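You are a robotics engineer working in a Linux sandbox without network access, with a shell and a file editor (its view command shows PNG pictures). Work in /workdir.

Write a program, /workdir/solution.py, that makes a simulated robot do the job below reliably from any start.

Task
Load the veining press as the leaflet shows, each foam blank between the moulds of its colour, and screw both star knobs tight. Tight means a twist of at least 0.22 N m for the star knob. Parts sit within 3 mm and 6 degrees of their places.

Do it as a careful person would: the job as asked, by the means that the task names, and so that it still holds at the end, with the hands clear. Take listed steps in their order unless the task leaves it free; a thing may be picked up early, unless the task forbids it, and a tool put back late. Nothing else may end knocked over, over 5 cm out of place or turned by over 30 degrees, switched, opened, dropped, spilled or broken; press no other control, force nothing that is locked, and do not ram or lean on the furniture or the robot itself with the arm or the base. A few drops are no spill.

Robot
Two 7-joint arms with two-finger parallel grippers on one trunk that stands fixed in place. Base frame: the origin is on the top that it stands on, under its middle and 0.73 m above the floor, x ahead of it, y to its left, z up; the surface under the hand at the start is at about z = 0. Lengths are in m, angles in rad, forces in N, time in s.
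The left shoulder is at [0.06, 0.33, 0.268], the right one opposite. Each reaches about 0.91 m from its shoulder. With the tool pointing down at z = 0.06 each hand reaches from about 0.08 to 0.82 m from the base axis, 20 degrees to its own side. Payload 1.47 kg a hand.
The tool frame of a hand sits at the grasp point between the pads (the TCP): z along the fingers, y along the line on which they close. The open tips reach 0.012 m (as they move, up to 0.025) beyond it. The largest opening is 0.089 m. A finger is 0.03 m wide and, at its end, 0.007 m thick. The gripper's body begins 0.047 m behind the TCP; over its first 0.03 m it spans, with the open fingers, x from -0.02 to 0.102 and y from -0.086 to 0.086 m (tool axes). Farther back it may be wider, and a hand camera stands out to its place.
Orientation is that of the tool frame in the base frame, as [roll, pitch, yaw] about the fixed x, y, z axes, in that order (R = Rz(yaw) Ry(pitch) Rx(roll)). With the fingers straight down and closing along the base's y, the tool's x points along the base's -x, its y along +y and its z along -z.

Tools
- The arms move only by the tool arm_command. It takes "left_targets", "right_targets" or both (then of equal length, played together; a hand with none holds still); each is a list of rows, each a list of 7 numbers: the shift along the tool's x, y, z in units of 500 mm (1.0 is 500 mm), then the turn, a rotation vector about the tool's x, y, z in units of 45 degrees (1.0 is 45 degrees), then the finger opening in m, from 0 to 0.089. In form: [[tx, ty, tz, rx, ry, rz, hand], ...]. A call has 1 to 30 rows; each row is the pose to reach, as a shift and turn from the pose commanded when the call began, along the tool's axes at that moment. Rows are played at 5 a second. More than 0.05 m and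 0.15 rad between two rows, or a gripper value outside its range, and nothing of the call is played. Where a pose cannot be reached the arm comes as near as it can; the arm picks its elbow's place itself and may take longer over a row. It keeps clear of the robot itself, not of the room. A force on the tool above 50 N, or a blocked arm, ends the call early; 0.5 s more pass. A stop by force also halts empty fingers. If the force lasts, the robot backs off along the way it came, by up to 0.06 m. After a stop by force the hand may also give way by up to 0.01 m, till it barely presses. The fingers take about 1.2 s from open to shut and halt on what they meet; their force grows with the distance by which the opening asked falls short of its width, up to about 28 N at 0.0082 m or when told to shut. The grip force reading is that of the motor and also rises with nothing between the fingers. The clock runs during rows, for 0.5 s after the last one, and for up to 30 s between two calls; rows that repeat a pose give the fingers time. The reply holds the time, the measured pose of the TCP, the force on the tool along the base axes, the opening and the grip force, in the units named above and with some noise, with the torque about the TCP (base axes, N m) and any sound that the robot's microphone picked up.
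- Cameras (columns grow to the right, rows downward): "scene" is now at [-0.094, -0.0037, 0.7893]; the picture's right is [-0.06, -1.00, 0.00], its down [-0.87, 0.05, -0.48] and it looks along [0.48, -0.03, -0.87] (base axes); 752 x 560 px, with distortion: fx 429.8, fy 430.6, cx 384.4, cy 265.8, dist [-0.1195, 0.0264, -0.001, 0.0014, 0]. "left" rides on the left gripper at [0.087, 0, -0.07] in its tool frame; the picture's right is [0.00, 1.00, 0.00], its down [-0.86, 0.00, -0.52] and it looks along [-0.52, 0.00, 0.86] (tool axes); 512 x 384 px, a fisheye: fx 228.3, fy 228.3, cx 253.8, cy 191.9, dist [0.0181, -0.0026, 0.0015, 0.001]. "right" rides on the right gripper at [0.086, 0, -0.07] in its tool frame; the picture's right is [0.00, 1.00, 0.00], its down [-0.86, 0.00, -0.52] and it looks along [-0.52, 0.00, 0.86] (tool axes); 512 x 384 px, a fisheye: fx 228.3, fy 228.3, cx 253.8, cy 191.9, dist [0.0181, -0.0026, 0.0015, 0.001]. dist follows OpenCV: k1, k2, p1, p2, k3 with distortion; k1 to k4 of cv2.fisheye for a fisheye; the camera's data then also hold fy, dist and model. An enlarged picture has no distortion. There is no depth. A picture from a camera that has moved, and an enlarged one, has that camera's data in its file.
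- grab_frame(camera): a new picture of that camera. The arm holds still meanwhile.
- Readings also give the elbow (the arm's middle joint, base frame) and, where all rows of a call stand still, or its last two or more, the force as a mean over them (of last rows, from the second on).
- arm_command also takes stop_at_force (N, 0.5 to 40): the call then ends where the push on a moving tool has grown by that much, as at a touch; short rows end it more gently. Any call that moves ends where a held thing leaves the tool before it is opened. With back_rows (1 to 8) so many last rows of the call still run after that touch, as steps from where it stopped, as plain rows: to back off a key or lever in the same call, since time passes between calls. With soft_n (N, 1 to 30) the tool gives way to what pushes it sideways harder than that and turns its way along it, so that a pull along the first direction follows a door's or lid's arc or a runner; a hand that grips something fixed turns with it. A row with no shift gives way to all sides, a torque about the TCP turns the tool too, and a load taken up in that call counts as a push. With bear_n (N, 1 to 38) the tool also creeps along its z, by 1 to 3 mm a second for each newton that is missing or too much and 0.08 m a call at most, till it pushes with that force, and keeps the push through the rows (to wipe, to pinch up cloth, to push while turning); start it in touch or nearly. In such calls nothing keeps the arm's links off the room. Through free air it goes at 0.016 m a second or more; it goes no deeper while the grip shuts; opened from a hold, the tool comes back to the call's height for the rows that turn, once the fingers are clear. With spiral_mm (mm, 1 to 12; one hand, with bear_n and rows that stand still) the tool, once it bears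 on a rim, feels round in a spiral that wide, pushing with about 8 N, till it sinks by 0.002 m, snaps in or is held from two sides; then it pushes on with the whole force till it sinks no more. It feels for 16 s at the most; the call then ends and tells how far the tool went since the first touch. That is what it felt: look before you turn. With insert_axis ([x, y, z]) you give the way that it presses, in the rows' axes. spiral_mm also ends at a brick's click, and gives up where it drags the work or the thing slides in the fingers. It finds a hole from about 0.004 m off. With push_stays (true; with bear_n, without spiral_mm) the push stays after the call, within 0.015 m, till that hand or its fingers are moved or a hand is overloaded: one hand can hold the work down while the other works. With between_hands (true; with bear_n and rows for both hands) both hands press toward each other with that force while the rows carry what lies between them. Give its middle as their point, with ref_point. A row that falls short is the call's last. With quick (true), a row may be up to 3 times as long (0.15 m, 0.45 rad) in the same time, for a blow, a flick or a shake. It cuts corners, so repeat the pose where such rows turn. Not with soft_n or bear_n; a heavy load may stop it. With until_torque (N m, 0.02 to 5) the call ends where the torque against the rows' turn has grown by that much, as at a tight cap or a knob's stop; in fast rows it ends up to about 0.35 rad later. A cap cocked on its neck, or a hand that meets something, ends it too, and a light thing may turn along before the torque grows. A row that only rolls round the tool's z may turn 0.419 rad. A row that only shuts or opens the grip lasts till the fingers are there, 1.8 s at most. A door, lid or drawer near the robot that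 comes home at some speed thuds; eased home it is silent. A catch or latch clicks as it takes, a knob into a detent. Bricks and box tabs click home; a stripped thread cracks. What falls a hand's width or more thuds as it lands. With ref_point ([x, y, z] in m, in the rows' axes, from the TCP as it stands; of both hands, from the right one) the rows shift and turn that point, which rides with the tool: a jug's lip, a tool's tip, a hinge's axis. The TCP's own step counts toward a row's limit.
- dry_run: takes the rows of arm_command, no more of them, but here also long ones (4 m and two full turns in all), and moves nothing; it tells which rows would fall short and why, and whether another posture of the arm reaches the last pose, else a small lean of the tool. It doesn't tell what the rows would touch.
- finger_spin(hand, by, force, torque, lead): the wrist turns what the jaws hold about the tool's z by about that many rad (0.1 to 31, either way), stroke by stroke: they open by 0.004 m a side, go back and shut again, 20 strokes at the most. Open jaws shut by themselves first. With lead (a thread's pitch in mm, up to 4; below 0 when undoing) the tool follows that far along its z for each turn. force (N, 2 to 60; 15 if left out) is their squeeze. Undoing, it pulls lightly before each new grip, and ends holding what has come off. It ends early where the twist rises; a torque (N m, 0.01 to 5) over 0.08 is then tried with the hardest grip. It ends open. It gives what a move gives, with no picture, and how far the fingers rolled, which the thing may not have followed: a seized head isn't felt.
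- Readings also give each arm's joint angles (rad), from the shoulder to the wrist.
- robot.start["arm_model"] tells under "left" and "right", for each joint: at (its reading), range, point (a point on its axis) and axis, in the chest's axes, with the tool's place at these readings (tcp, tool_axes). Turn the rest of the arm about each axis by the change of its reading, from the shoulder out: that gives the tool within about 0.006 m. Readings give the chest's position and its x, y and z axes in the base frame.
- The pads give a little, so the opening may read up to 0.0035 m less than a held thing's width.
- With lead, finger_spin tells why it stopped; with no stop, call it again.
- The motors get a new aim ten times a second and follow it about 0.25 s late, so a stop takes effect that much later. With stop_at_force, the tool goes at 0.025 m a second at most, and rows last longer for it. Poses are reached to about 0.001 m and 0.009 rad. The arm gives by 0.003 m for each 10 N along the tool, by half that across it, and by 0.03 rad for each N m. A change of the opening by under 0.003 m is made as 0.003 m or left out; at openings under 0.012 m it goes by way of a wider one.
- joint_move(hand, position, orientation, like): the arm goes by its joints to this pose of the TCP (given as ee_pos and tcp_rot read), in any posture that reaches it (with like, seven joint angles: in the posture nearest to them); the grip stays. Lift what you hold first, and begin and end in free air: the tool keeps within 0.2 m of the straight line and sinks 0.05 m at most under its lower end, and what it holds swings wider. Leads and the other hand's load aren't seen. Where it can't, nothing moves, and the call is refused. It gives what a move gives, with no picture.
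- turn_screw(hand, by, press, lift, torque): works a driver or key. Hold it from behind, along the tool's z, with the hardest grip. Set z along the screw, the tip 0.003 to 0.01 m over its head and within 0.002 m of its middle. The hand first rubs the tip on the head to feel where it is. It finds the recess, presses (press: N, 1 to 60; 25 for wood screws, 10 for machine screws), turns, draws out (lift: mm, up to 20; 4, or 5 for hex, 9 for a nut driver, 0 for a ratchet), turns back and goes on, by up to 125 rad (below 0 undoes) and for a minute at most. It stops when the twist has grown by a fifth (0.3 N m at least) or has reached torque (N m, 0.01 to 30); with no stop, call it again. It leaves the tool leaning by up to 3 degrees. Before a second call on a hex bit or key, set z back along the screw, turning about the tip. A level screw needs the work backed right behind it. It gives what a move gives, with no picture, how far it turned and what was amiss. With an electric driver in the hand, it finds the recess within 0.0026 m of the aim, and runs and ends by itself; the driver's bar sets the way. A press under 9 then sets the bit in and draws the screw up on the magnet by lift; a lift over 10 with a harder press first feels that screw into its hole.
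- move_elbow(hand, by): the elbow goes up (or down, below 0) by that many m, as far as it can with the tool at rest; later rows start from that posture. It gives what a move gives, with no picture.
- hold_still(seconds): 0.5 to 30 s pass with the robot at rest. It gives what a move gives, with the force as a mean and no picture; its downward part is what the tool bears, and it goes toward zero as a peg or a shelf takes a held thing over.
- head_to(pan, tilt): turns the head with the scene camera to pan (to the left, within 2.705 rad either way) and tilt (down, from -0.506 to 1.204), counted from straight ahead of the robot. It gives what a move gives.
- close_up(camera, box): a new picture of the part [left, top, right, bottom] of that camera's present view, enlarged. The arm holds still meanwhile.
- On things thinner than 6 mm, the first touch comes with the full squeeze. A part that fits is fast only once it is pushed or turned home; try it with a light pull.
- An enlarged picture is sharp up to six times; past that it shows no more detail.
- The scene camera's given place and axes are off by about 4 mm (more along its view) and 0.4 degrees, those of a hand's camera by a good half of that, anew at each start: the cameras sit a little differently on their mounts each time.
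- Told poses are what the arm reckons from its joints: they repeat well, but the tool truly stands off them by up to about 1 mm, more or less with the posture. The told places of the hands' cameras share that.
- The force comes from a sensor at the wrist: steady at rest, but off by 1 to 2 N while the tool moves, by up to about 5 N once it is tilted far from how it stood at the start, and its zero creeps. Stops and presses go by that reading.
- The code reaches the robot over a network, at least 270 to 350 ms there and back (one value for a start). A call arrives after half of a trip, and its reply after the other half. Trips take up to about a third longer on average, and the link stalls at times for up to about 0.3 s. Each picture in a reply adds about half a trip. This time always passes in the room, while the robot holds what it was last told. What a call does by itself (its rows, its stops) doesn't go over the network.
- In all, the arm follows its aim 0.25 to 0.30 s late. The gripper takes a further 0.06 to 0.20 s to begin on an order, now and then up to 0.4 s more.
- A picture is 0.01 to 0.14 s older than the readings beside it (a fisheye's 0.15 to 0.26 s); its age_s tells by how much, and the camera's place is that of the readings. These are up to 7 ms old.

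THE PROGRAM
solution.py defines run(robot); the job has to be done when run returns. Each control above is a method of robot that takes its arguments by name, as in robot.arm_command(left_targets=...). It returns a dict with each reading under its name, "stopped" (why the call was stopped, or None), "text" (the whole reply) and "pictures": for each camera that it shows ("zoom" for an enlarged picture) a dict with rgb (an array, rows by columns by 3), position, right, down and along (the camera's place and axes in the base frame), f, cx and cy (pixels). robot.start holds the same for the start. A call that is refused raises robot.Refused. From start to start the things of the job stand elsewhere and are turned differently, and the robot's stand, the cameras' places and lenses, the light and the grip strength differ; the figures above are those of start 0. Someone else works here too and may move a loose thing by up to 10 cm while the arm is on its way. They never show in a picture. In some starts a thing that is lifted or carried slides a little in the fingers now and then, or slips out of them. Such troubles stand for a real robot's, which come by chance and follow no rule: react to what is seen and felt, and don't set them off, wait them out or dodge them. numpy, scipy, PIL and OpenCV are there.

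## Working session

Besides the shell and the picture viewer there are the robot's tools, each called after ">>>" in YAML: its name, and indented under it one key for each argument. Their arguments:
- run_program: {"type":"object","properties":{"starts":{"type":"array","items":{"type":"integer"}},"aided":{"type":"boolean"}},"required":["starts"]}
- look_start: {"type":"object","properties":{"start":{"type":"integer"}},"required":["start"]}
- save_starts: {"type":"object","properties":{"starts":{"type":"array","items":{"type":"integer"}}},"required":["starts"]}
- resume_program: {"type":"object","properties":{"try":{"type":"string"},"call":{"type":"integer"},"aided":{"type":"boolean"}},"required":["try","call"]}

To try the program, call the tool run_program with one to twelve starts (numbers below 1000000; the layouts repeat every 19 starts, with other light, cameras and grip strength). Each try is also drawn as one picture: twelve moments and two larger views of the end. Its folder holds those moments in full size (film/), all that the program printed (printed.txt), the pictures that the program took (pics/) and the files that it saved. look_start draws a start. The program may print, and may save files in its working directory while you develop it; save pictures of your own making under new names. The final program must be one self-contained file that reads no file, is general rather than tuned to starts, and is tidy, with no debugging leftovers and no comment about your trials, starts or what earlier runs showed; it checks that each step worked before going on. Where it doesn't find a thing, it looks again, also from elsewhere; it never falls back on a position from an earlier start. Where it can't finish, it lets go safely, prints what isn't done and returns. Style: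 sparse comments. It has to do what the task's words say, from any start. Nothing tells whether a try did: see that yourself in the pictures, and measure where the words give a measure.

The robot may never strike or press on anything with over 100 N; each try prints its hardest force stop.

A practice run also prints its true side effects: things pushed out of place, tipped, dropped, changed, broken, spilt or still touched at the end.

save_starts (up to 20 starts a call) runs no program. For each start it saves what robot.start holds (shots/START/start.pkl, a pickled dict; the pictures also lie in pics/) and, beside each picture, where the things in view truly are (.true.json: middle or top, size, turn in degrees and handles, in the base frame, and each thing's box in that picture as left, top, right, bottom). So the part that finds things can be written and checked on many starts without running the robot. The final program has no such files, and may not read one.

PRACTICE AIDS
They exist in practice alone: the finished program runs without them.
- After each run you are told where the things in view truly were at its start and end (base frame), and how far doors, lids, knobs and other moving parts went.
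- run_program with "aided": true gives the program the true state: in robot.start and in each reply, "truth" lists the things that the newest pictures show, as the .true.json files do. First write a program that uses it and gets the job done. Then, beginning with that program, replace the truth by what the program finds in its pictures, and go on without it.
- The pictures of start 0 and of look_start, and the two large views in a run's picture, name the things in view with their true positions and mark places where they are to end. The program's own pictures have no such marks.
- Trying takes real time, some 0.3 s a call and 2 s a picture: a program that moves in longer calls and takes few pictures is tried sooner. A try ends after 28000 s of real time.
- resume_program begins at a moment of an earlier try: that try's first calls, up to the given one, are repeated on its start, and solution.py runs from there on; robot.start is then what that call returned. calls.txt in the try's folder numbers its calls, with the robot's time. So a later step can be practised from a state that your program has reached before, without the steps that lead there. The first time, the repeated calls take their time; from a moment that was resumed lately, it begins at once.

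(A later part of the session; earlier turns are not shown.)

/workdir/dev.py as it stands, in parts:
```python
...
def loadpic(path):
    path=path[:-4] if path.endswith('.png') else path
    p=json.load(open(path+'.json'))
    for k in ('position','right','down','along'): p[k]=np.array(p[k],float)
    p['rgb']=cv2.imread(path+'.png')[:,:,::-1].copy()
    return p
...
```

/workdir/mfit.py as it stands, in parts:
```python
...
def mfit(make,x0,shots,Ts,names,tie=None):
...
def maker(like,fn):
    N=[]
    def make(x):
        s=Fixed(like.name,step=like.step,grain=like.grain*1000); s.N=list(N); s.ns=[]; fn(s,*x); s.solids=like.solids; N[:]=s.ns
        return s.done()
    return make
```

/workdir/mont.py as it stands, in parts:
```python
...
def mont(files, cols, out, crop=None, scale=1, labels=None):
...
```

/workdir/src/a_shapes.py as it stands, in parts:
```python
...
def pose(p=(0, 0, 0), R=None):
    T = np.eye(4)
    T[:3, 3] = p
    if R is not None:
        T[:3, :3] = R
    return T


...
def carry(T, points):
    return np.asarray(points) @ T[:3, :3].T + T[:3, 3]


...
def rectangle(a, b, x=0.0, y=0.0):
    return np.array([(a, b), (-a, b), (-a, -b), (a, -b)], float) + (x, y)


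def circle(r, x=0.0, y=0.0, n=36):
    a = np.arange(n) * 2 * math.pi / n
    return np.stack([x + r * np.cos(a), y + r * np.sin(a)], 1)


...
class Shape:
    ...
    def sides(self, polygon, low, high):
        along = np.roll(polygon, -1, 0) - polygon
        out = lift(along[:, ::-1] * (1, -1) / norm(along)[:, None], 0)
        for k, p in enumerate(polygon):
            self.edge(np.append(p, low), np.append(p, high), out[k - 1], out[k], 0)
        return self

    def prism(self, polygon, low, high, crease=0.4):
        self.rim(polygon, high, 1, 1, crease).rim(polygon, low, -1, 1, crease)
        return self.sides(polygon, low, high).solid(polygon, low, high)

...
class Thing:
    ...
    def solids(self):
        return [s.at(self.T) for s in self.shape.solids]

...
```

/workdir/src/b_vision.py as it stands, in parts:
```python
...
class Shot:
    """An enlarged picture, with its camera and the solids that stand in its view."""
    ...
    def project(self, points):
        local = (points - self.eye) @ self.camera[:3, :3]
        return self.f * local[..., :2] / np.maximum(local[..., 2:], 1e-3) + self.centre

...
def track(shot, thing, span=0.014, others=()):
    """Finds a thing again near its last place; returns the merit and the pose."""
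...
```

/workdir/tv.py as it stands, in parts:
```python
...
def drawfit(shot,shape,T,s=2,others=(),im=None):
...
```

View /workdir/m1.png

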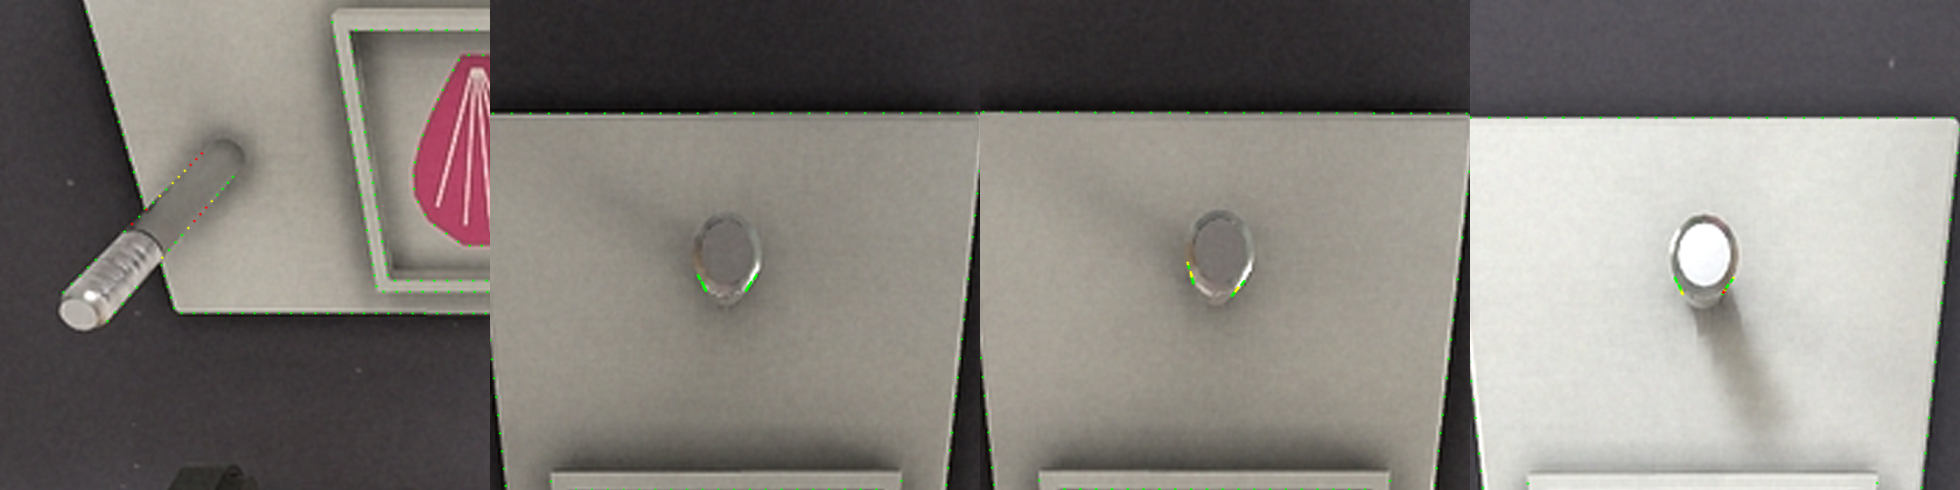

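```bash
cd /workdir && cat > t3.py <<'E'
from mfit import *
d='runs/003_start1/pics/%03d_zoom'
def fb(s,tz,tr,cz,cr,sy):
    s.prism(rectangle(42.45,117.5),0.64,9.1,0)
    for kind,y in (('leaf',37),('petal',-37)):
        s.rim(PRINTS[kind]+(0,y),10,1,0,1.5); s.rim(rectangle(29.68,24.68,y=y),14.85,1,-1,.3).rim(rectangle(32.75,27.75,y=y),14.85,1,1,0)
    for y in (sy,-sy):
        s.sides(circle(3.95,y=y,n=24),14,54).sides(circle(4,y=y,n=24),62,74).rim(circle(tr,y=y,n=16),tz,1,0,1).rim(circle(cr,y=y,n=16),cz,1,1,0)
S=[Shot(loadpic(d%i)) for i in (4,10,16,22,28,34)]
like=SHAPES['base']; like.solids=like.solids[:-2]
mk=maker(like,fb)
Ts=[track(s,Thing(SHAPES['base'],pose((.334,.001,.006))))[1] for s in S]
x,Ts=mfit(mk,[78,3,77,4,95],S,Ts,'tz tr cz cr sy'.split())
ims=[]
for i in range(6):
  im=drawfit(S[i],mk(x),Ts[i],6)
  for y in (.095,-.095):
    u=(S[i].project(carry(Ts[i],[0,y,.077]))*6).astype(int)+200
    ims.append(cv2.copyMakeBorder(im,200,200,200,200,0)[u[1]-140:u[1]+140,u[0]-140:u[0]+140])
mont(ims,6,'m1.png')
E
time python t3.py
```

```text
{'tz': 77.14, 'tr': 2.98, 'cz': 76.04, 'cr': 3.92, 'sy': 95.0} med 0.041
real	0m18.703s
user	0m20.576s
sys	0m0.544s
```

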